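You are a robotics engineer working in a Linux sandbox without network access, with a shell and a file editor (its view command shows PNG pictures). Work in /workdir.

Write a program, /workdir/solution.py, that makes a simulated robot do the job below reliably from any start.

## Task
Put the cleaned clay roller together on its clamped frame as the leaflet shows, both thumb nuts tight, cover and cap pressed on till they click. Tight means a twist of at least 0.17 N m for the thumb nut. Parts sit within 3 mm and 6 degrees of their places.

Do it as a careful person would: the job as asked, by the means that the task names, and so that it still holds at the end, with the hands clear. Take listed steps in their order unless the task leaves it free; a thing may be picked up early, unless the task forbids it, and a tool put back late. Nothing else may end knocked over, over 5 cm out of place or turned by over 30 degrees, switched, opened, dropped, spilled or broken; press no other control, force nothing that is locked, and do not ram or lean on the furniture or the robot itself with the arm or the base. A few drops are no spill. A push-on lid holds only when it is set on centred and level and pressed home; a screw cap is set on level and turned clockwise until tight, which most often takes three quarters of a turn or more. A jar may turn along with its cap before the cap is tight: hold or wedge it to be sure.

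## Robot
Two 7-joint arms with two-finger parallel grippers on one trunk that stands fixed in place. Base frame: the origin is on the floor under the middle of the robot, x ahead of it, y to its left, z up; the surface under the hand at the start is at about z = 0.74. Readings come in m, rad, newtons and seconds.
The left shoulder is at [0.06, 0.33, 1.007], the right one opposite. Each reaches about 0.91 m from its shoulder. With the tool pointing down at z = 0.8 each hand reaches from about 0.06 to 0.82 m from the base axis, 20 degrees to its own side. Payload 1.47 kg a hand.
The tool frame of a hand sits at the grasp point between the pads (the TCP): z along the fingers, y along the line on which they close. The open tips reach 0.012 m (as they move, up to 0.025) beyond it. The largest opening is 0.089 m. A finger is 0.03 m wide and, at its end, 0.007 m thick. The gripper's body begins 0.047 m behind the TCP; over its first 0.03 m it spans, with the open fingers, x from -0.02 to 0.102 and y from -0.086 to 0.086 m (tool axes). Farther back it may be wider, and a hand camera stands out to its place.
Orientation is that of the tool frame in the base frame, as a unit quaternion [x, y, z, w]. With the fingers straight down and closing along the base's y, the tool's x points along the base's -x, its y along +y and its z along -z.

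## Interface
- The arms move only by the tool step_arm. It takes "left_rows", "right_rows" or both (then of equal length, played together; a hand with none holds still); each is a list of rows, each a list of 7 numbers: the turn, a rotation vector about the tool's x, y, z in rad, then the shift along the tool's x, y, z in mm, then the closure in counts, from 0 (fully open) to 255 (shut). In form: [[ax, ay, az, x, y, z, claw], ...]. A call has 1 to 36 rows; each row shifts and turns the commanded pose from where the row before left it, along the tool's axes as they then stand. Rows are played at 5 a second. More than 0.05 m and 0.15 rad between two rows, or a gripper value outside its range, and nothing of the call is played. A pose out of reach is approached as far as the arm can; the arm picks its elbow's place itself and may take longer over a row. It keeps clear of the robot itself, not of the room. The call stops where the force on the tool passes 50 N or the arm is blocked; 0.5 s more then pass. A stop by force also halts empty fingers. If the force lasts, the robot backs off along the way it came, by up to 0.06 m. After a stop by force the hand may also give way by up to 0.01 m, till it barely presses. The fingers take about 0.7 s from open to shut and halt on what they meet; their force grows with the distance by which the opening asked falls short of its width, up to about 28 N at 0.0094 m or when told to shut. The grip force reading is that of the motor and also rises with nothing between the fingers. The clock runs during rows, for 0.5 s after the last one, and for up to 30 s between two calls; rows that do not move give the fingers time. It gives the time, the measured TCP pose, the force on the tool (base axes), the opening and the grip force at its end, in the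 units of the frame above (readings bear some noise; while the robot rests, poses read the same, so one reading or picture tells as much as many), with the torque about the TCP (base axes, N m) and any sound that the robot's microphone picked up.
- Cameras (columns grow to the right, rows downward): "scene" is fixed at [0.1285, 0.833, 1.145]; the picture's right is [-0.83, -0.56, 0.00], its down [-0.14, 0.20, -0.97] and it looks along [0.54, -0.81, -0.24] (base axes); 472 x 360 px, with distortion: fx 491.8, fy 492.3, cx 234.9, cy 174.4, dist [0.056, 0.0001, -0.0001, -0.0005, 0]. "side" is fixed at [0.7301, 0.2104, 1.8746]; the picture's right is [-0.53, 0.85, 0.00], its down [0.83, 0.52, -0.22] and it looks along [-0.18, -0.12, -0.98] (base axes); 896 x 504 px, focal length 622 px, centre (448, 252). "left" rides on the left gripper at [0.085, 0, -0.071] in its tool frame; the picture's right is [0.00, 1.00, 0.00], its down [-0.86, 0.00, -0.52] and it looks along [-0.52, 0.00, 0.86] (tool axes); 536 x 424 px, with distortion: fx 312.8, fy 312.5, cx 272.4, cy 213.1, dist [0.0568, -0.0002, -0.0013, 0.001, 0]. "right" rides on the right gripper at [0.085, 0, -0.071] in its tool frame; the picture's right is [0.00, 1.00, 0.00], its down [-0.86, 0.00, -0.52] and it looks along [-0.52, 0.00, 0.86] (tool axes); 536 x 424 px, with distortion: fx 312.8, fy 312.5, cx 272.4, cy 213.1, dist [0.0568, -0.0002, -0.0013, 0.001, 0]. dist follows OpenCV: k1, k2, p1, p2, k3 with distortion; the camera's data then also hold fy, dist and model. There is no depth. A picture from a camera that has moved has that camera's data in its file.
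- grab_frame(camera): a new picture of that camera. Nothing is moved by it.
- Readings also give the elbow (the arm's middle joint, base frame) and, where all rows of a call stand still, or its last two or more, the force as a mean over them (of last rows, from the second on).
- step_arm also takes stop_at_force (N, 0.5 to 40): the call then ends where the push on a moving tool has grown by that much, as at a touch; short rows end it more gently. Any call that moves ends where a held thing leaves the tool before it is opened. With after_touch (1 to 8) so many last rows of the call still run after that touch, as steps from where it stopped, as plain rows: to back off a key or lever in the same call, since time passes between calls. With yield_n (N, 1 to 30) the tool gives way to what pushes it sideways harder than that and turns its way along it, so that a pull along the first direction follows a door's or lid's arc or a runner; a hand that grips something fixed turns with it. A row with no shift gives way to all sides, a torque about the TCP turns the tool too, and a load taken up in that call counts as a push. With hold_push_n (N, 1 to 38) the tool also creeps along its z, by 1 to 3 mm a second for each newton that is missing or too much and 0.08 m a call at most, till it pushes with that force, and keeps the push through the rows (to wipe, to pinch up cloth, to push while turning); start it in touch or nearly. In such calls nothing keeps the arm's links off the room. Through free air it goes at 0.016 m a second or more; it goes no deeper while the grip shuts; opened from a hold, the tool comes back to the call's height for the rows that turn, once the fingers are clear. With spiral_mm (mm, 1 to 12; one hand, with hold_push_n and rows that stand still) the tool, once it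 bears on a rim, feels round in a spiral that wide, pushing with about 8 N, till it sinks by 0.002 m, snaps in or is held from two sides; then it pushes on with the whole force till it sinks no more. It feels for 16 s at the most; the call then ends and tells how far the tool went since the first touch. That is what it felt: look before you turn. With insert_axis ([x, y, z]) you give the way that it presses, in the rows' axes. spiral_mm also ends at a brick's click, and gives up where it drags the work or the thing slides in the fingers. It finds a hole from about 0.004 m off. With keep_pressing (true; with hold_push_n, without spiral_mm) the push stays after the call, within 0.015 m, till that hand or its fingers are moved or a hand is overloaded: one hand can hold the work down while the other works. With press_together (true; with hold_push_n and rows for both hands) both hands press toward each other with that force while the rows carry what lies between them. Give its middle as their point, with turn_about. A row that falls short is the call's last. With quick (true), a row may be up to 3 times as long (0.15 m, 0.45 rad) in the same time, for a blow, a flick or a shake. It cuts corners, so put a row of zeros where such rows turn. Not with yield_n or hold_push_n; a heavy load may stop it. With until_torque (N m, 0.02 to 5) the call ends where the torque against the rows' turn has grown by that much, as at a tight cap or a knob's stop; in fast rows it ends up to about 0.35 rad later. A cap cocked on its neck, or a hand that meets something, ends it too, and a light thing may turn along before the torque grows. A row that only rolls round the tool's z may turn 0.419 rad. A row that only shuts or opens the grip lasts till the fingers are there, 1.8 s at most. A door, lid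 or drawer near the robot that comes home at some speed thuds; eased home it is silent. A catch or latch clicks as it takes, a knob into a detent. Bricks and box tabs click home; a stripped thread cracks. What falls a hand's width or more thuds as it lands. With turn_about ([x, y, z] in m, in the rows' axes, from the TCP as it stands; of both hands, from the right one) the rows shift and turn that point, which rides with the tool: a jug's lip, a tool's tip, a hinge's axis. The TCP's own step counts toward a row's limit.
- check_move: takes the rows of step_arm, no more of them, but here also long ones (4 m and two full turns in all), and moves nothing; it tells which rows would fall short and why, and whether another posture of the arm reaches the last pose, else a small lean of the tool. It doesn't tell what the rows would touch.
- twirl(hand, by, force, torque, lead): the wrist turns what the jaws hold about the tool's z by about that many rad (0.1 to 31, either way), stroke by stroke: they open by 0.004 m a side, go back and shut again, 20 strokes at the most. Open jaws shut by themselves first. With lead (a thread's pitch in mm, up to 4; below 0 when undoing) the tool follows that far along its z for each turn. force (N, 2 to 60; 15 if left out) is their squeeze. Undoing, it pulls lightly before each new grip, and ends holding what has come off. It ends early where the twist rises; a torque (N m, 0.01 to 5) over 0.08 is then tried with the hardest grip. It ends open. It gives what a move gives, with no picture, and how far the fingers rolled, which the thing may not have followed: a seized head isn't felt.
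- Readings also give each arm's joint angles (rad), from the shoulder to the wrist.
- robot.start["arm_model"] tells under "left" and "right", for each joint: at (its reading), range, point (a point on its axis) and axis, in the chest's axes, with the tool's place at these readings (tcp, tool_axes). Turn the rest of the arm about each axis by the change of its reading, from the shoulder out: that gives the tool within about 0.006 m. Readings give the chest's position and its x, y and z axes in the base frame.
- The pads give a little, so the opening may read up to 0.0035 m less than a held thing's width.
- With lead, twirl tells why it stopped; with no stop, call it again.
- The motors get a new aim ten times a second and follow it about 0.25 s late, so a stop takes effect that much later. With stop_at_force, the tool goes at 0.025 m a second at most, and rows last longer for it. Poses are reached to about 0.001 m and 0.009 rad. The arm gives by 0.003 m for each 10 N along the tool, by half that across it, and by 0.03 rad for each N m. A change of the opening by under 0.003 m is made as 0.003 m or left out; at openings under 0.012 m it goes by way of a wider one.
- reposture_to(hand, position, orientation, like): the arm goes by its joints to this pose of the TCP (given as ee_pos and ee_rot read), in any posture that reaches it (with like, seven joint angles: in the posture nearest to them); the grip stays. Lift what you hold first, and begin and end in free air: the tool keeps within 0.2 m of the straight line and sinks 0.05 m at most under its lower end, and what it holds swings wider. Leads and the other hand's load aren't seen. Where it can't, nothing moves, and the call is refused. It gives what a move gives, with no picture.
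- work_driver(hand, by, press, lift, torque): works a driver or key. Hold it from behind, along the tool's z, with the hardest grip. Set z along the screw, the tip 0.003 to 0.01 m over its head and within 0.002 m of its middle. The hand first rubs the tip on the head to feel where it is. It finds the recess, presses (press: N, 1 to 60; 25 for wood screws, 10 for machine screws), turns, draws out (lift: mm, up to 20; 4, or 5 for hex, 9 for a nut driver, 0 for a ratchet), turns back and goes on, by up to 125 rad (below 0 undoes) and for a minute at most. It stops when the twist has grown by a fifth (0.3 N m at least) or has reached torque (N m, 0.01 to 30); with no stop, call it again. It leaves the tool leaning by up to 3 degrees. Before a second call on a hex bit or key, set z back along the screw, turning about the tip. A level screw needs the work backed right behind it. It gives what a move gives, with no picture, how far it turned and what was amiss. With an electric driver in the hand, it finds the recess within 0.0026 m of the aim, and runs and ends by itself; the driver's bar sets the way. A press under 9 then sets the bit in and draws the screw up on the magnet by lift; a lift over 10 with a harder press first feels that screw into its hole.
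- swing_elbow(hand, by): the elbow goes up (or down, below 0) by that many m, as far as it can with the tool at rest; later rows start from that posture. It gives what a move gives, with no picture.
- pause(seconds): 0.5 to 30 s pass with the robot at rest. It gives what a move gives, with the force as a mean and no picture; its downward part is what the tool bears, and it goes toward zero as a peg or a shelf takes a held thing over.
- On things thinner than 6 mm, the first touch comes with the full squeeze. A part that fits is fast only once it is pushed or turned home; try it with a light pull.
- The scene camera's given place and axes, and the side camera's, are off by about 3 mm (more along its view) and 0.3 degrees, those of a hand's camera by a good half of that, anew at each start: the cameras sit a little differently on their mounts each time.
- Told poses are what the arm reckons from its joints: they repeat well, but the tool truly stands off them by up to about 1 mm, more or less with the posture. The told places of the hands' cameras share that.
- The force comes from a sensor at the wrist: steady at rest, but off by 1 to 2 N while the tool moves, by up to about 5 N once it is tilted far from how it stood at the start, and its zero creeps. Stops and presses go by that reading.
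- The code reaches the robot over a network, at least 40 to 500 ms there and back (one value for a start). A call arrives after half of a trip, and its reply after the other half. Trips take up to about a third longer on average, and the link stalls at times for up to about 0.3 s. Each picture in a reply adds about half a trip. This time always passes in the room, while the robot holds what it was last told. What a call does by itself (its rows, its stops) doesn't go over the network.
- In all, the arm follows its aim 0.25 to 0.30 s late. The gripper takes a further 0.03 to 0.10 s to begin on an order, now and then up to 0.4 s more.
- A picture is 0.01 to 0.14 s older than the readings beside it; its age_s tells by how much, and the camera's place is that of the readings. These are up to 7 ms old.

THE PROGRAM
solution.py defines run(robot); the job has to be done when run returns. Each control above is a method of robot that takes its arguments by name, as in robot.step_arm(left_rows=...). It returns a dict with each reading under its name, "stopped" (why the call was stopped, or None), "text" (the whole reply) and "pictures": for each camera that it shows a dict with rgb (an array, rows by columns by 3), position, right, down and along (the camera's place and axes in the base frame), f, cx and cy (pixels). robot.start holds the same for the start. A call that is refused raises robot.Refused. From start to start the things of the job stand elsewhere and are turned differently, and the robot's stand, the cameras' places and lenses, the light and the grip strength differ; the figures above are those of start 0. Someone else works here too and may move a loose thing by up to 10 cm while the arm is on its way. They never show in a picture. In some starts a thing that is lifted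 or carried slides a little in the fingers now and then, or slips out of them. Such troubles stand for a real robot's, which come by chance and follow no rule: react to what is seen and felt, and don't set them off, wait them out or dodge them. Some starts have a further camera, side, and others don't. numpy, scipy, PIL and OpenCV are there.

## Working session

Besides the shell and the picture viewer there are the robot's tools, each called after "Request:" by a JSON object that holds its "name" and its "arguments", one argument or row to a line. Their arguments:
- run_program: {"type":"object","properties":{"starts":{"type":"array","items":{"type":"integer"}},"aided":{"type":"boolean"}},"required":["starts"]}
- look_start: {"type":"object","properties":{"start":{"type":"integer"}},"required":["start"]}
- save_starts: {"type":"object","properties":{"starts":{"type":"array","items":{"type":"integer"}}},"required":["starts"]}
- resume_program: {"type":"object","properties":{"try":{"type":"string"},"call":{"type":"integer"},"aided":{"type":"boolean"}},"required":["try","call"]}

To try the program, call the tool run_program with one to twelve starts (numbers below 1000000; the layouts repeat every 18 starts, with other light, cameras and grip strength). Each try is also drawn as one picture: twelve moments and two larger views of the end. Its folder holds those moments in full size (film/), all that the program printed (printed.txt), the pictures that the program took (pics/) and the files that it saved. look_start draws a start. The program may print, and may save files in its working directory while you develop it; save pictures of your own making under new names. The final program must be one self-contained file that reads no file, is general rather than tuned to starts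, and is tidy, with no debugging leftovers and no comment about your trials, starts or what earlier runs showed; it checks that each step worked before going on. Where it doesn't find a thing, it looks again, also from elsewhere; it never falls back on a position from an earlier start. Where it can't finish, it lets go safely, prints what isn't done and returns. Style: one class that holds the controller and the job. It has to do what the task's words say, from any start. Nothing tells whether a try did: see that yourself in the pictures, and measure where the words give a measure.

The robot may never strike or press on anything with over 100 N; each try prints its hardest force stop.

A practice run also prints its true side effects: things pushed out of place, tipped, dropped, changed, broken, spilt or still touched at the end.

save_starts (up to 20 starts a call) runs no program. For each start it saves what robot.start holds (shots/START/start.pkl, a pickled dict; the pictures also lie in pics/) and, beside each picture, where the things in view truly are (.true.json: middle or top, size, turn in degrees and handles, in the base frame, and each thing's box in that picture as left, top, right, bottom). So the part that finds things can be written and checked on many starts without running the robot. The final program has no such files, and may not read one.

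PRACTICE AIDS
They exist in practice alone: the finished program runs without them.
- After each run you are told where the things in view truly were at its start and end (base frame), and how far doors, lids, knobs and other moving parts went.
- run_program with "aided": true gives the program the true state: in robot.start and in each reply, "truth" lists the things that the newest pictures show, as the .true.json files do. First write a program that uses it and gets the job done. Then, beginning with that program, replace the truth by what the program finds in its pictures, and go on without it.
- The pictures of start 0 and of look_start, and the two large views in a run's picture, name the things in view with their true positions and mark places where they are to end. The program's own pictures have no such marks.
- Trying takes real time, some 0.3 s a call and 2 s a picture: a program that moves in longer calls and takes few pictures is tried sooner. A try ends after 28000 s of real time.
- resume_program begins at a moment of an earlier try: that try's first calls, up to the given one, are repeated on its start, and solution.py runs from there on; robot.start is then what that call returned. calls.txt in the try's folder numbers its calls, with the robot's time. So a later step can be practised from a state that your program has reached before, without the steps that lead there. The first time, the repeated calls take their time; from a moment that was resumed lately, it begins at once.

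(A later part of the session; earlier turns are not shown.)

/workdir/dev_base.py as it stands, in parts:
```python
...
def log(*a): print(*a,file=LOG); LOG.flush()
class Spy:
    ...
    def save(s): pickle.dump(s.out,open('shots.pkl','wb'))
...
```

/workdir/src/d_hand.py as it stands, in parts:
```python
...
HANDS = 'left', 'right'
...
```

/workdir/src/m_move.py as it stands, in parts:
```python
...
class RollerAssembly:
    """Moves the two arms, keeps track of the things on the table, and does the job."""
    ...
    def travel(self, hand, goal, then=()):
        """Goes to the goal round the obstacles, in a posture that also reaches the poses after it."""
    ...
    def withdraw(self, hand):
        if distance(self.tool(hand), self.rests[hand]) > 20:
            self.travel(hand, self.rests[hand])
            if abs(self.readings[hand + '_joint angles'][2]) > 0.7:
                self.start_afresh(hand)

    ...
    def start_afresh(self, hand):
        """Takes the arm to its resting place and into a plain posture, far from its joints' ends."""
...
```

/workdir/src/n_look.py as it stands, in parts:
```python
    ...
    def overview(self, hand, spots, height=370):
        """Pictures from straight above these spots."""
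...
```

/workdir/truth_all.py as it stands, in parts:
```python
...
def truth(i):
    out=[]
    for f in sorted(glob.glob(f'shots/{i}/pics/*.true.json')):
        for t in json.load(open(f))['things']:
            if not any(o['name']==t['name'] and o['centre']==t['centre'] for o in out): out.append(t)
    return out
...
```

```bash
cd /workdir && cat src/m_move.py src/n_look.py src/p_handle.py
```

```text
# ---------------------------------------------------------------- the robot at work

class Setback(Exception):
    """A step didn't work out as planned."""


class RollerAssembly:
    """Moves the two arms, keeps track of the things on the table, and does the job."""

    def __init__(self, robot):
        self.robot = robot
        self.readings = dict(robot.start)
        self.things = []
        self.clutter = np.zeros((0, 3))
        self.claws = dict.fromkeys(HANDS, 0)
        self.loads = dict.fromkeys(HANDS)
        self.mounts = dict.fromkeys(HANDS, CAMERA_MOUNT)
        self.shoulders, self.wrist_senses, self.camera_offsets, self.rests = {}, {}, {}, {}
        for hand, side in zip(HANDS, (1, -1)):
            arm = robot.start['arm_model'][hand]
            self.shoulders[hand] = 1000 * np.add(robot.start['chest position'], arm['point'][1])
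            self.wrist_senses[hand] = np.sign(np.dot(arm['axis'][6], arm['tool_axes'][2]))
            self.camera_offsets[hand] = (told_camera(robot.start['pictures'][hand])
                                         - self.tool(hand) @ CAMERA_MOUNT)[:3, 3]
            self.rests[hand] = tool_at(self.shoulders[hand], np.array([430, side * 620, 1060]), -Z, 0)

    # ------------------------------------------------------------ readings and moves

    def call(self, control, **arguments):
        reply = getattr(self.robot, control)(**arguments)
        self.readings.update(reply)
        return reply

    def tool(self, hand):
        pose = shift(*1000 * np.array(self.readings[hand + '_ee_pos']))
        pose[:3, :3] = Rotation.from_quat(self.readings[hand + '_ee_rot']).as_matrix()
        return pose

    def opening(self, hand):
        return 1000 * self.readings[hand + '_opening']

    def force(self, hand):
        return np.array(self.readings[hand + '_ft_force'])

    def play(self, hand, poses, **options):
        """Leads the tool through these poses; the reply tells whether it was stopped."""
        rows = rows_along([self.tool(hand), *poses], self.claws[hand])
        for first in range(0, len(rows), 36):
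            reply = self.call('step_arm', **{hand + '_rows': rows[first:first + 36]}, **options)
            if reply['stopped']:
                break
        return reply

    def glide(self, hand, goal, stride=25.0, **options):
        return self.play(hand, straight(self.tool(hand), goal, stride) + [goal] * 2, **options)

    def settle(self, hand, goal, tolerance=0.45):
        """Goes to a pose nearby, as exactly as the joints allow."""
        for _ in range(4):
            error = inverse(goal) @ self.tool(hand)
            if np.linalg.norm(error[:3, 3] * (1, 1, 0.6)) < tolerance and angle_between(error, np.eye(4)) < 0.3:
                return
            if self.glide(hand, goal)['stopped']:
                raise Setback('the hand met something')
            tolerance += 0.1

    def set_opening(self, hand, opening):
        self.claws[hand] = int(np.clip(round((OPEN - opening) / 0.35), 0, 255))
        return self.call('step_arm', **{hand + '_rows': [[0] * 6 + [self.claws[hand]]]})

    def in_reach(self, hand, poses):
        """Asks the robot whether the arm can follow these poses from its present posture."""
        picked = np.unique(np.linspace(0, len(poses) - 1, 36).round().astype(int))
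        rows = rows_along([self.tool(hand), *(poses[k] for k in picked)], self.claws[hand])
        return 'fall short' not in self.robot.check_move(**{hand + '_rows': rows})['text']

    # ------------------------------------------------------------ paths

    def obstacles(self, *without, detail='cloud'):
        """Surface points of all that stands on the table."""
        points = np.concatenate([self.clutter] + [
            apply(thing.pose, getattr(thing.model, detail)) for thing in self.things
            if thing.state not in ('held', 'lost') and not any(thing is other for other in without)])
        return points[points[:, 2] > TABLE + 1.5]

    def passable(self, hand, tool, cloud):
        """Whether the arm and its load have room to spare at this pose of the tool."""
        shoulder, load = self.shoulders[hand], self.loads[hand]
        if np.linalg.norm(wrist_of(shoulder, tool)[0] - shoulder) > ARM_LENGTH - 4:
            return False
        if load:
            pose, model = tool @ inverse(load.grasp), load.model
            gaps = box_gaps(np.array([[model.low, model.high]]), apply(inverse(pose), cloud))
            if gaps.min(initial=apply(pose, model.coarse)[:, 2].min() - TABLE) < 14:
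                return False
        return hand_room(tool, self.opening(hand), cloud, 7.5) is not None and arm_room(shoulder, tool, cloud) > 12

    def routes(self, hand, goal):
        """Clear ways to the goal, the lowest first: straight up, across in a bow, and straight down."""
        shoulder, start = self.shoulders[hand], self.tool(hand)
        joint = self.wrist_senses[hand] * np.degrees(self.readings[hand + '_joint angles'][6])
        cloud = self.obstacles(detail='coarse')
        ends = [[lifted for lifted in (shift(z=z) @ pose for z in (0, 15, 35, 70, 110, 150, 190, 240, 300))
                 if self.passable(hand, lifted, cloud)] for pose in (start, goal)]
        choices = itertools.product(*ends, (0, 50, 110, 180), (0, 0.2, 0.4))
        for a, b, rise, draw in sorted(choices, key=lambda c: c[0][2, 3] + c[1][2, 3] + 1.5 * c[2] + 400 * c[3]):
            twists = joint + wrapped(wrist_of(shoulder, a)[1] - joint), wrist_of(shoulder, b)[1]

            def across(share):
                position = a[:3, 3] + share * (b[:3, 3] - a[:3, 3])
                position += np.sin(np.pi * share) * (rise * Z + draw * (shoulder - position) * (1, 1, 0))
                axis = unit(a[:3, 2] + share * (b[:3, 2] - a[:3, 2]))
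                return tool_at(shoulder, position, axis, np.interp(share, (0, 1), twists))

            count = int((distance(a, b) + 2 * rise + 900 * draw + 2 * abs(twists[1] - twists[0])) / 14) + 3
            shares = sorted(np.linspace(0, 1, count)[1:-1], key=lambda share: (share * 61.8) % 1)
            if all(self.passable(hand, across(share), cloud) for share in shares):
                yield ((straight(start, a) if distance(start, a) else []) + eased(across)
                       + (straight(b, goal) if distance(b, goal) else []))

    def travel(self, hand, goal, then=()):
        """Goes to the goal round the obstacles, in a posture that also reaches the poses after it."""
        other = HANDS[hand == 'left']
        if goal is not self.rests[hand] and not self.loads[other]:
            self.withdraw(other)
        for remedy in (None, self.raise_elbow, self.start_afresh):
            if remedy:
                remedy(hand)
            for poses in itertools.islice(self.routes(hand, goal), 3):
                if self.in_reach(hand, [*poses, *then]):
                    if self.play(hand, poses + [goal] * 2)['stopped'] or distance(self.tool(hand), goal) > 12:
                        raise Setback('the arm was stopped on its way')
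                    return
        raise Setback('no way leads there')

    def withdraw(self, hand):
        if distance(self.tool(hand), self.rests[hand]) > 20:
            self.travel(hand, self.rests[hand])
            if abs(self.readings[hand + '_joint angles'][2]) > 0.7:
                self.start_afresh(hand)

    def raise_elbow(self, hand):
        with contextlib.suppress(self.robot.Refused):
            self.call('swing_elbow', hand=hand, by=0.2)

    def start_afresh(self, hand):
        """Takes the arm to its resting place and into a plain posture, far from its joints' ends."""
        rest = self.rests[hand]
        if distance(self.tool(hand), rest) > 20:
            poses = next(self.routes(hand, rest), [])
            while len(poses) > 1 and not self.in_reach(hand, poses):
                poses = poses[:int(0.8 * len(poses))]
            self.play(hand, poses or [self.tool(hand)])
            self.glide(hand, shift(z=max(rest[2, 3] - self.tool(hand)[2, 3], 0)) @ self.tool(hand))
        with contextlib.suppress(self.robot.Refused):
            self.call('reposture_to', hand=hand, position=list(rest[:3, 3] / 1000),
                      orientation=list(Rotation.from_matrix(rest[:3, :3]).as_quat()),
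                      like=[-0.65, 0.0, 0.0, 1.7, 0.0, 1.4, 0.0])

    # ------------------------------------------------------------ looking

    def snap(self, hand):
        picture = self.robot.grab_frame(camera=hand)['pictures'][hand]
        tool = shift(*-self.camera_offsets[hand]) @ told_camera(picture) @ inverse(CAMERA_MOUNT)
        return make_shot(picture, tool, self.opening(hand), self.mounts[hand])

    def overview(self, hand, spots, height=370):
        """Pictures from straight above these spots."""
        shots = []
        for x, y in spots:
            camera = shift(x, y, TABLE + height) @ downward(90 if hand == 'left' else -90) @ turn(Z, 90)
            self.travel(hand, camera @ inverse(CAMERA_MOUNT))
            shots.append(self.snap(hand))
        return shots

    # ------------------------------------------------------------ choosing a grasp

    def station_costs(self, tools, hold, lift, cloud):
        """For each hand (rows) the cost of working at each of these poses of the tool."""
        costs = np.array([[max(strain(self.shoulders[hand], shift(z=z) @ tool) for z in (0, lift))
                           if tool[2, 2] < -0.6 else np.inf for tool in tools] for hand in HANDS])
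        for k in np.flatnonzero(costs.min(0) < np.inf):
            gaps = hand_room(tools[k], hold.width + SLACK, cloud, 1.2)
            costs[:, k] += np.inf if gaps is None else np.sum(4 / gaps - 0.5)
            for h, hand in enumerate(HANDS):
                if costs[h, k] < np.inf and arm_room(self.shoulders[hand], tools[k], cloud) < 15:
                    costs[h, k] = np.inf
        return costs

    def choose_grasp(self, part, target, entry):
        """The best hand and grasp to take the part to the target, or None."""
        cloud = self.obstacles(part)
        clouds = [cloud[np.linalg.norm(cloud[:, :2] - pose[:2, 3], axis=1) < 330] for pose in (part.pose, target)]
        best, tried = Record(cost=np.inf), 0
        for hold in holds(part.model.name):
            if hold.cost > best.cost or tried > 14:
                break
            grasps = [grasp_of(hold, spin) for spin in hold.spins]
            picks = self.station_costs([part.pose @ grasp for grasp in grasps], hold, 55, clouds[0])
            if hold.cost + picks.min() >= best.cost:
                continue
            places = self.station_costs([target @ grasp for grasp in grasps], hold, entry + 20, clouds[1])
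            turns = np.subtract.outer(hold.spins, hold.spins)
            costs = hold.cost + picks[:, :, None] + places[:, None]
            costs[:, turns % (part.model.symmetry or 15) != 0] = np.inf
            h, pick, place = np.unravel_index(np.argmin(costs), costs.shape)
            tried += costs.min() < np.inf
            if costs.min() < best.cost:
                best = Record(cost=costs.min(), hand=HANDS[h], hold=hold, grasp=grasps[pick],
                              target=target @ grasps[place] @ inverse(grasps[pick]))
        return best if best.cost < np.inf else None

    # ------------------------------------------------------------ handling

    def lower(self, hand, goal, force=7.0):
        """Moves slowly to the goal, and tells whether the tool got there without a touch."""
        before = self.force(hand)
        for _ in range(4):
            if not self.glide(hand, goal, stride=5, stop_at_force=force)['stopped']:
                return True
            if np.linalg.norm(self.force(hand) - before) > 0.4 * force:
                break
        return False

    def pick(self, part, plan):
        hand, hold = plan.hand, plan.hold
        self.set_opening(hand, hold.width + SLACK)
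        self.travel(hand, shift(z=55) @ part.pose @ plan.grasp, then=[part.pose @ plan.grasp])
        shots = [self.snap(hand)]
        self.refine(part, shots)
        self.glide(hand, shift(z=25) @ part.pose @ plan.grasp)
        shots.append(self.snap(hand))
        self.refine(part, shots)
        goal = part.pose @ plan.grasp
        self.settle(hand, shift(z=22) @ goal)
        if not self.lower(hand, goal):
            raise Setback('the fingers met something')
        self.settle(hand, goal, 0.6)
        offset = apply(inverse(self.tool(hand)), goal[:3, 3]) * (1, 0, 1)
        self.set_opening(hand, 0)
        if not -4 < self.opening(hand) - hold.width < 2:
            raise Setback('the fingers missed it')
        part.grasp, part.state, self.loads[hand] = plan.grasp @ shift(*-offset), 'held', part
        self.glide(hand, shift(z=40) @ self.tool(hand), stride=8)

    def release(self, hand):
        part = self.loads[hand]
        part.pose, part.state, self.loads[hand] = self.tool(hand) @ inverse(part.grasp), 'loose', None
        self.set_opening(hand, self.opening(hand) + SLACK + 1)
```

```bash
cd /workdir && cat dev_base.py dev_aided.py dev.py build.py lg.sh plantest.py
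```

```text
import pickle,time,traceback
np.set_printoptions(precision=2,suppress=True,linewidth=200)
LOG=open('log.txt','w')
def log(*a): print(*a,file=LOG); LOG.flush()
class Spy:
    def __init__(s,robot): s._r=robot; s.out=[]; s.n=0; s.tag=''; s.st=dict(robot.start); s.truth=robot.start.get('truth')
    def __getattr__(s,name):
        f=getattr(s._r,name)
        if name in('start','Refused'): return f
        def g(**k):
            s.n+=1
            try: o=f(**k)
            except s._r.Refused as e: log(f'#{s.n}',name,'REFUSED',e); raise
            if o.get('truth'): s.truth=o['truth']
            if name=='grab_frame':
                c=k['camera']; p=dict(o['pictures'][c]); p.update(hand=c,tag=s.tag,st={a:v for a,v in s.st.items() if a not in('pictures','text','truth','arm_model')},truth=o.get('truth')); s.out.append(p); log(f'#{s.n} snap',len(s.out)-1,c,s.tag)
            elif name=='check_move':
                if 'short' in o['text']: log(f'#{s.n} check',o['text'])
            else:
                s.st.update(o); hs=[k['hand']] if 'hand' in k else [h for h in HANDS if h+'_rows' in k]
                args={a:(len(b) if a.endswith('rows') else np.round(b,2).tolist() if isinstance(b,(list,float)) else b) for a,b in k.items() if a not in('hand','position','orientation','like')}
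                extra=[l for l in o['text'].split('\n') if not l.startswith(('left_','right_','chest','clock','left joints','right joints'))]
                for h in hs: log(f'#{s.n}',name if name!='step_arm' else '',' '.join(f'{a}={b}' for a,b in args.items()),f"t={o['clock']}",np.array(o[h+'_ee_pos'])*1000,'F',o[h+'_ft_force'],'T',o[h+'_wrist_torque'],'w',round(o[h+'_opening']*1000,1),*(['q',np.degrees(o[h+'_joint angles']).round().astype(int).tolist()] if args.get(h+'_rows',99)>12 and len(args)==1 or name!='step_arm' else []),*(['|',*extra] if extra else []))
            return o
        return g
    def save(s): pickle.dump(s.out,open('shots.pkl','wb'))
NAMES={'roller bush':BUSH,'long roller':LONG_ROLLER,'short roller':SHORT_ROLLER,'spacer tube':TUBE,'roller side plate':PLATE,'thumb nut':NUT,'roller gear':GEAR,'gear cover':COVER,'roller hand crank':CRANK,'shaft cap':CAP,'roller parts board':BOARD,'cheek rest':REST}
def true_pose(t):
    m=NAMES[t['name']]; T=shift(*np.array(t['centre'])*1000)@turn(Z,t['yaw'])
    if m is BOARD or not t['tilt']: T[2,3]=t['foot_top_z'][0]*1000; return T@shift(-m.centre[0],0,0)
    return T@shift(*-m.centre)
def in_frame(job,pose):
    T=inverse(job.frame.pose)@pose; return f'{T[:3,3]} yaw {heading(T):.1f} lean {lean(T):.1f}'
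def tell_truth(job,model):
    for t in job.robot.truth or []:
        if NAMES.get(t['name']) is model: log('   TRUE',t['name'],in_frame(job,true_pose(t)),'tilt',t['tilt'])
class Aided(RollerAssembly):
    def survey(self):
        shots=[]; seen=[]
        for hand in HANDS:
            self.travel(hand,self.rests[hand]); self.start_afresh(hand)
        for hand,spots in (('left',[(430,400),(640,400),(640,130),(430,130)]),('right',[(430,-140),(640,-140),(640,-410),(430,-410)])):
            own=self.overview(hand,spots); self.mounts[hand]=calibrate(own)
            for s in own: s.pose=s.tool@self.mounts[hand]; s.hand=hand
            shots+=own
        for p in self.robot.out+[self.robot.start]:
            for t in p['truth']:
                if t['name'] in NAMES and not any(o['name']==t['name'] and o['centre']==t['centre'] for o in seen): seen.append(t)
        self.things=[Record(model=NAMES[t['name']],pose=true_pose(t),state='loose') for t in seen]
        best=(0,None)
        for x in (495,545,595,645):
            for y in range(-155,150,50):
                if len([s for s in shots if in_view(s,np.array([[x,y,770.]]))[0]])==0: continue
                s=min(shots,key=lambda s:np.hypot(s.pose[0,3]-x,s.pose[1,3]-y))
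                if not (lambda c:c[1]>1.15*c[0])(sample(s.rgb,project(s,np.array([[x,y-25,770.]])))[0]): continue
                T,sup=fit(FRAME,shift(x,y,740)@turn(Z,-90),[s for s in shots if abs(s.pose[1,3]-y)<200],[8,8,.5,.1,.1,1],reaches=(10,6,3,2))
                if sup>best[0]: best=(sup,T)
        self.frame=Record(model=FRAME,pose=best[1],state='fixed'); self.things.append(self.frame); log('frame',best[0],best[1][:3,3],heading(best[1]))
        self.frames={}
        for hand in HANDS:
            T,sup=fit(FRAME,best[1],[s for s in shots if s.hand==hand],[2,2,1,.1,.1,1]); self.frames[hand]=T; log(hand,sup,T[:3,3],heading(T))
        g=np.stack(np.meshgrid(np.arange(-230,231,8.),np.arange(0,310,8.)),-1).reshape(-1,2)
        self.clutter=apply(best[1]@shift(0,185,0)@turn(X,62),np.c_[g,np.zeros(len(g))])
    def others(self,part): return [(t.model,t.pose) for t in self.things if t is not part and t.state!='held' and distance(t.pose,part.pose)<200]
    def refine(self,part,shots):
        m=part.model; free=6 if m is PLATE else 0.2
        T,sup=fit(m,part.pose,shots,[3,3,0.6 if m is not PLATE else 3,free,free,4 if m.symmetry else 0],others=self.others(part))
        log('   refine',m.name,round(sup,2),T[:3,3],T[:3,3]-part.pose[:3,3],round(heading(T),1),round(lean(T),1)); part.pose=T
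    def do(self,st):
        m=st.model; self.robot.tag=m.name; log('=====',m.name)
        seat=self.frame.pose@st.seat
        part=min([t for t in self.things if t.model is m and t.state=='loose'],key=lambda t:distance(t.pose,seat))
        t0=time.time(); plan=self.choose_grasp(part,seat,st.entry); hand=plan.hand
        log('plan',hand,round(plan.cost,2),'pitch',plan.hold.pitch,plan.hold.tool[:3,3],'yaw',round(heading(part.pose@plan.grasp)),round(heading(plan.target@plan.grasp)),round(time.time()-t0,1),'s')
        self.pick(part,plan)
        def inhand():
            s=self.snap(hand); T,sup=fit(m,s.tool@inverse(part.grasp),[s],[2,.5,.3,.3,1,3 if m.symmetry else 0],axes=s.tool[:3,:3])
            d=inverse(s.tool)@T; n=inverse(part.grasp); log('   inhand',round(sup,2),d[:3,3]-n[:3,3],np.degrees(spin_between(n,d))); return s
        inhand()
        target=self.frames[hand]@inverse(self.frame.pose)@plan.target
        goal=target@part.grasp
        self.travel(hand,shift(z=st.entry+20)@goal,then=[goal]); s=inhand()
        T,sup=fit(FRAME,self.frames[hand],[s],[1.5,1.5,.3,.1,.1,.3],others=self.others(self.frame)+[(m,s.tool@inverse(part.grasp))]); log('   frame',round(sup,2),T[:3,3]-self.frames[hand][:3,3],round(heading(T),2))
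        self.settle(hand,shift(z=st.entry+4)@goal); f0=self.force(hand)
        def where(): log('   at',in_frame(self,self.tool(hand)@inverse(part.grasp)),'dF',self.force(hand)-f0)
        down=[float(v) for v in -self.tool(hand)[2,:3]]; still=[[0]*6+[255]]
        self.lower(hand,shift(z=-4)@goal); where()
        if m is NUT:
            self.call('step_arm',**{hand+'_rows':still*8},hold_push_n=6,insert_axis=down); where()
            for _ in range(3):
                r=self.call('twirl',hand=hand,by=31,force=20,torque=0.24,lead=1.25); where()
                if self.tool(hand)[2,3]-goal[2,3]<1.5: break
            part.pose=seat; self.loads[hand]=None; self.set_opening(hand,34)
        else:
            if self.tool(hand)[2,3]-goal[2,3]>2.5 and not st.click:
                self.call('step_arm',**{hand+'_rows':still*3},hold_push_n=12,spiral_mm=3,insert_axis=down); where()
                self.lower(hand,shift(z=goal[2,3]-4-self.tool(hand)[2,3])@self.tool(hand)); where()
            if st.push:
                self.call('step_arm',**{hand+'_rows':still*12},hold_push_n=st.push,insert_axis=down); where()
            self.glide(hand,shift(z=0.25*(self.force(hand)-f0)[2])@self.tool(hand)); where()
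            self.release(hand)
        part.state='fitted'
        self.glide(hand,shift(z=35)@self.tool(hand),stride=10); s=self.snap(hand); tell_truth(self,m)
        T,sup=fit(m,part.pose,[s],[1,1,1,.3,.3,3 if m.symmetry else 0],others=self.others(part)); log('   seen',round(sup,2),in_frame(self,T))
def run(robot):
    job=Aided(Spy(robot))
    try:
        job.survey()
        for st in LEAFLET: job.do(st)
    except Exception: log(traceback.format_exc()); print(traceback.format_exc()[-300:])
    job.robot.save()
import glob,pickle,os
_here=os.path.dirname(os.path.abspath(__file__))
exec(''.join(open(f).read() for f in sorted(glob.glob(_here+'/src/*.py'))))
from PIL import Image, ImageDraw
from geo import tile
def told_cam(p):
    T=shift(*np.array(p['position'])*1000); T[:3,:3]=Rotation.from_matrix(np.array([p['right'],p['down'],p['along']]).T).as_matrix(); return T
def told_tool(st,h):
    T=shift(*np.array(st[h+'_ee_pos'])*1000); T[:3,:3]=Rotation.from_quat(st[h+'_ee_rot']).as_matrix(); return T
def loadshots(run,mounts=None):
    out=[]; P=pickle.load(open(f'{_here}/runs/{run}/shots.pkl','rb')); bias={}
    if mounts is None and os.path.exists(f'{_here}/runs/{run}/mounts.pkl'): mounts=pickle.load(open(f'{_here}/runs/{run}/mounts.pkl','rb'))
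    for h in ('left','right'):
        d=[told_cam(p)[:3,3]-(told_tool(p['st'],h)@CAMERA_MOUNT)[:3,3] for p in P if p['hand']==h]
        if d: bias[h]=np.median(d,0)
    for p in P:
        h=p['hand']; tool=shift(*-bias[h])@told_cam(p)@inverse(CAMERA_MOUNT)
        s=make_shot(p,tool,p['st'][h+'_opening']*1000,mounts[h] if mounts else CAMERA_MOUNT); s.hand=h; s.tag=p['tag']; s.raw=p['rgb']; s.st=p['st']; s.truth=p.get('truth'); out.append(s)
    return out
def overlay(shot,items,size=440,pad=1.15,gamma=0.75,label='',full=False,dots=True):
    pts=[]
    for model,pose in items:
        p,d,o=visible_edges(model,pose,shot,[(m,q) for m,q in items if q is not pose]); pts.append((project(shot,apply(pose,p)),o))
    allp=np.concatenate([p for p,_ in pts]) if pts else np.zeros((0,2))
    if full or len(allp)==0: c=np.array([268,212]); half=268
    else: c=(allp.min(0)+allp.max(0))/2; half=max((allp.max(0)-allp.min(0)).max()/2*pad+4,20)
    k=size/(2*half); A=np.array([[k,0,size/2-k*c[0]],[0,k,size/2-k*c[1]]])
    raw=shot.raw if hasattr(shot,'raw') else shot.rgb
    im=cv2.warpAffine((255*(raw/255.)**gamma).astype(np.uint8),A,(size,size),flags=cv2.INTER_CUBIC)
    if dots:
      for p,o in pts:
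        for q,oo in zip(p@A[:,:2].T+A[:,2],o): cv2.circle(im,(int(q[0]*16),int(q[1]*16)),12,(0,255,0) if oo else (0,160,255),-1,cv2.LINE_AA,4)
    cv2.putText(im,label,(3,12),0,0.42,(255,255,0),1,cv2.LINE_AA)
    return im
import glob,sys
s=''.join(open(f).read() for f in sorted(glob.glob('/workdir/src/*.py')))
for f in sys.argv[1:]: s+='\n\n'+open(f).read()
open('/workdir/solution.py','w').write(s); compile(s,'solution.py','exec'); print(len(s.splitlines()),'lines')
#!/bin/bash
# compact log view: lg.sh run [from-pattern] [lines]
sed -n "/${2:-.}/,\$p" runs/$1/log.txt | grep -v -E " snap |^#[0-9]+  (left|right)_rows=[0-9]+ t=[^|]*$" | sed -E 's/insert_axis=\[[^]]*\] //; s/stopped in row [0-9]+ \((left|right) hand\): //; s/the force on the tool changed by as much as was asked/TOUCH/; s/; the commanded pose[^|]*//; s/(left|right)_rows=/r/; s/stop_at_force/saf/; s/ T \[[^]]*\]//; s/  +/ /g' | cut -c1-260 | head -${3:-60}
import os,time,sys; os.chdir('/tmp')
exec(open('/workdir/solution.py').read())
sys.path.insert(0,'/workdir'); os.chdir('/workdir')
from truth_all import truth; import json
F=json.load(open('frames.json'))
for i in map(int,sys.argv[1:]):
    job=RollerAssembly(Record(start=pickle.load(open(f'shots/{i}/start.pkl','rb'))))
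    job.things=[Record(model=NAMES[t['name']],pose=true_pose(t),state='loose') for t in truth(i) if t['name'] in NAMES]
    fr=np.array(F[str(i)]); fr=shift(fr[0,3],fr[1,3],740)@turn(Z,-90); job.things.append(Record(model=FRAME,pose=fr,state='fixed')); out=[]; t0=time.time()
    for st in LEAFLET:
        seat=fr@st.seat; c=[t for t in job.things if t.model is st.model and t.state=='loose']
        if not c: out.append('-'); job.things.append(Record(model=st.model,pose=seat,state='fitted')); continue
        part=min(c,key=lambda t:distance(t.pose,seat)); plan=job.choose_grasp(part,seat,st.entry)
        out.append(st.model.name.split()[-1][:4]+(f':{plan.hand[0]}{plan.cost:.1f}'+(f'p{plan.hold.pitch}' if plan.hold.pitch else '') if plan else ':NONE'))
        part.pose=seat; part.state='fitted'
    print(i,' '.join(out),round(time.time()-t0))
```

```bash
cd /workdir && cat truth_all.py geo.py shots.py | head -120; ls runs; ls shots; python3 - <<'E'
import sys; sys.path.insert(0,'/workdir')
from truth_all import truth
for t in truth(7): print({k:v for k,v in t.items() if k not in('box',)})
E
```

```text
import json,glob
def truth(i):
    out=[]
    for f in sorted(glob.glob(f'shots/{i}/pics/*.true.json')):
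        for t in json.load(open(f))['things']:
            if not any(o['name']==t['name'] and o['centre']==t['centre'] for o in out): out.append(t)
    return out
if __name__=='__main__':
    from collections import defaultdict
    D=defaultdict(list)
    for i in range(18):
        for t in truth(i): D[t['name']].append((i,t))
    for n,l in D.items():
        print(n,l[0][1]['size'])
        print('   ',' '.join(f"{i}:({t['centre'][0]:.2f},{t['centre'][1]:.2f},{t['foot_top_z'][0]:.3f}|{t['yaw']:.0f}{'|T'+str(t['tilt']) if t['tilt'] else ''})" for i,t in l))
import numpy as np, cv2
from PIL import Image, ImageDraw
class Cam:
    def __init__(s,p):
        s.rgb=p['rgb']; s.t=np.array(p['position'],float)
        R=np.array([p['right'],p['down'],p['along']],float).T
        u,_,v=np.linalg.svd(R); s.R=u@v
        s.K=np.array([[p['f'],0,p['cx']],[0,p.get('fy',p['f']),p['cy']],[0,0,1.]]); s.d=np.array(p.get('dist',np.zeros(5)),float)
    def proj(s,P):
        P=np.asarray(P,float); q=(P.reshape(-1,3)-s.t)@s.R
        x=q[:,0]/q[:,2]; y=q[:,1]/q[:,2]; r=x*x+y*y; k1,k2,p1,p2,k3=s.d
        g=1+k1*r+k2*r*r+k3*r**3
        u=x*g+2*p1*x*y+p2*(r+2*x*x); v=y*g+p1*(r+2*y*y)+2*p2*x*y
        return np.stack([u*s.K[0,0]+s.K[0,2],v*s.K[1,1]+s.K[1,2]],-1).reshape(P.shape[:-1]+(2,))
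    def ray(s,uv):
        n=cv2.undistortPoints(np.asarray(uv,float).reshape(-1,1,2),s.K,s.d).reshape(-1,2)
        d=np.c_[n,np.ones(len(n))]@s.R.T
        return d/np.linalg.norm(d,axis=1,keepdims=True)
    def onz(s,uv,z):
        d=s.ray(uv); return s.t+d*((z-s.t[2])/d[:,2])[:,None]
def ortho(cam,o,ex,ey,xr,yr,res):
    xs=np.arange(xr[0],xr[1],res); ys=np.arange(yr[1],yr[0],-res)
    P=np.array(o)+xs[None,:,None]*np.array(ex)+ys[:,None,None]*np.array(ey)
    uv=cam.proj(P).astype(np.float32)
    return cv2.remap(cam.rgb,uv[...,0],uv[...,1],cv2.INTER_CUBIC)
def grid(img,xr,yr,res,step=0.01,gain=1.0,label=''):
    im=Image.fromarray(np.clip(img*gain,0,255).astype(np.uint8)); d=ImageDraw.Draw(im,'RGBA')
    for k in range(int(np.ceil(xr[0]/step)),int(xr[1]/step)+1):
        x=(k*step-xr[0])/res; d.line([(x,0),(x,im.height)],fill=(0,255,255,60)); d.text((x+1,1),f'{k*step*1000:.0f}',fill=(255,255,0))
    for k in range(int(np.ceil(yr[0]/step)),int(yr[1]/step)+1):
        y=(yr[1]-k*step)/res; d.line([(0,y),(im.width,y)],fill=(0,255,255,60)); d.text((1,y+1),f'{k*step*1000:.0f}',fill=(255,255,0))
    d.text((30,14),label,fill=(255,255,255))
    return im
def tile(ims,cols,out='/tmp/v.png'):
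    ims=[Image.fromarray(i) if isinstance(i,np.ndarray) else i for i in ims]
    w=max(i.width for i in ims);h=max(i.height for i in ims); cols=min(cols,len(ims))
    M=Image.new('RGB',(w*cols,h*((len(ims)+cols-1)//cols)))
    for k,im in enumerate(ims): M.paste(im,((k%cols)*w,(k//cols)*h))
    M.save(out)
def tri(cams,uvs):
    A=np.zeros((3,3));b=np.zeros(3)
    for c,uv in zip(cams,uvs):
        d=c.ray(uv)[0]; M=np.eye(3)-np.outer(d,d); A+=M; b+=M@c.t
    P=np.linalg.solve(A,b)
    return P,[np.round(c.proj(P)-uv,1).tolist() for c,uv in zip(cams,uvs)]
import pickle,sys,numpy as np
from PIL import Image, ImageDraw
def mont(S,idx,out='/tmp/v.png',scale=2,cols=3,crop=None,rot=False):
    ims=[]
    for i in idx:
        im=Image.fromarray(S[i]['rgb'])
        if crop: im=im.crop(crop)
        if rot: im=im.rotate(180)
        im=im.resize((int(im.width*scale),int(im.height*scale)),Image.BICUBIC)
        ImageDraw.Draw(im).text((4,4),f"{i} {S[i].get('tag','')}",fill=(255,255,0)); ims.append(im)
    w=max(i.width for i in ims);h=max(i.height for i in ims); cols=min(cols,len(ims))
    M=Image.new('RGB',(w*cols,h*((len(ims)+cols-1)//cols)))
    for k,im in enumerate(ims): M.paste(im,((k%cols)*w,(k//cols)*h))
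    M.save(out)
def load(p): return pickle.load(open(p,'rb'))
002_start0
003_start0
005_start0
006_start0
007_start0
007_start24
007_start6
008_start0
008_start7
009_start9
0
1
10
1000
11
12
123457
13
14
15
16
17
18
2
25
3
36
4
43
5
6
7
8
9
{'name': 'roller bush', 'centre': [0.557, 0.101, 0.748], 'size': [0.019, 0.019, 0.017], 'yaw': 157.0, 'tilt': 180, 'foot_top_z': [0.74, 0.757]}
{'name': 'long roller', 'centre': [0.508, 0.167, 0.83], 'size': [0.022, 0.022, 0.167], 'yaw': -65.0, 'tilt': 0, 'foot_top_z': [0.746, 0.913]}
{'name': 'roller gear', 'centre': [0.419, -0.354, 0.748], 'size': [0.029, 0.029, 0.016], 'yaw': -41.0, 'tilt': 0, 'foot_top_z': [0.74, 0.756]}
{'name': 'roller bush', 'centre': [0.28, 0.129, 0.748], 'size': [0.019, 0.019, 0.017], 'yaw': 1.0, 'tilt': 0, 'foot_top_z': [0.74, 0.757]}
{'name': 'short roller', 'centre': [0.48, 0.228, 0.818], 'size': [0.022, 0.022, 0.144], 'yaw': -65.0, 'tilt': 0, 'foot_top_z': [0.746, 0.89]}
{'name': 'roller gear', 'centre': [0.541, -0.47, 0.748], 'size': [0.029, 0.029, 0.016], 'yaw': 64.0, 'tilt': 0, 'foot_top_z': [0.74, 0.756]}
{'name': 'spacer tube', 'centre': [0.452, 0.289, 0.815], 'size': [0.015, 0.015, 0.109], 'yaw': -65.0, 'tilt': 0, 'foot_top_z': [0.761, 0.87]}
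{'name': 'spacer tube', 'centre': [0.361, 0.247, 0.815], 'size': [0.015, 0.015, 0.109], 'yaw': -65.0, 'tilt': 0, 'foot_top_z': [0.761, 0.87]}
{'name': 'roller side plate', 'centre': [0.516, -0.228, 0.746], 'size': [0.152, 0.066, 0.012], 'yaw': -177.0, 'tilt': 0, 'foot_top_z': [0.74, 0.752]}
{'name': 'roller hand crank', 'centre': [0.627, -0.016, 0.761], 'size': [0.073, 0.019, 0.043], 'yaw': -73.0, 'tilt': 0, 'foot_top_z': [0.74, 0.783]}
{'name': 'thumb nut', 'centre': [0.379, 0.026, 0.748], 'size': [0.024, 0.024, 0.016], 'yaw': -177.0, 'tilt': 0, 'foot_top_z': [0.74, 0.756]}
{'name': 'thumb nut', 'centre': [0.469, -0.313, 0.748], 'size': [0.024, 0.024, 0.016], 'yaw': -9.0, 'tilt': 0, 'foot_top_z': [0.74, 0.756]}
{'name': 'gear cover', 'centre': [0.401, -0.432, 0.75], 'size': [0.037, 0.062, 0.021], 'yaw': -88.0, 'tilt': 0, 'foot_top_z': [0.74, 0.761]}
{'name': 'shaft cap', 'centre': [0.335, -0.027, 0.748], 'size': [0.018, 0.018, 0.017], 'yaw': 155.0, 'tilt': 0, 'foot_top_z': [0.74, 0.757]}
{'name': 'roller parts board', 'centre': [0.435, 0.205, 0.76], 'size': [0.195, 0.16, 0.041], 'yaw': -65.0, 'tilt': 0, 'foot_top_z': [0.74, 0.781]}
{'name': 'cheek rest', 'centre': [0.56, -0.335, 0.746], 'size': [0.1, 0.08, 0.012], 'yaw': -90.0, 'tilt': 0, 'foot_top_z': [0.74, 0.752]}
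```

```bash
cd /workdir && cat > dev_survey.py <<'E'
def run(robot):
    job=RollerAssembly(Spy(robot))
    try:
        for hand in HANDS:
            job.travel(hand,job.rests[hand]); job.start_afresh(hand)
        for hand,spots in (('left',[(430,400),(640,400),(640,130),(430,130)]),('right',[(430,-140),(640,-140),(640,-410),(430,-410)])):
            job.overview(hand,spots)
        job.withdraw('right')
    except Exception: log(traceback.format_exc()); print(traceback.format_exc()[-300:])
    job.robot.save()
E
python3 build.py dev_base.py dev_survey.py
```

```text
918 lines
```

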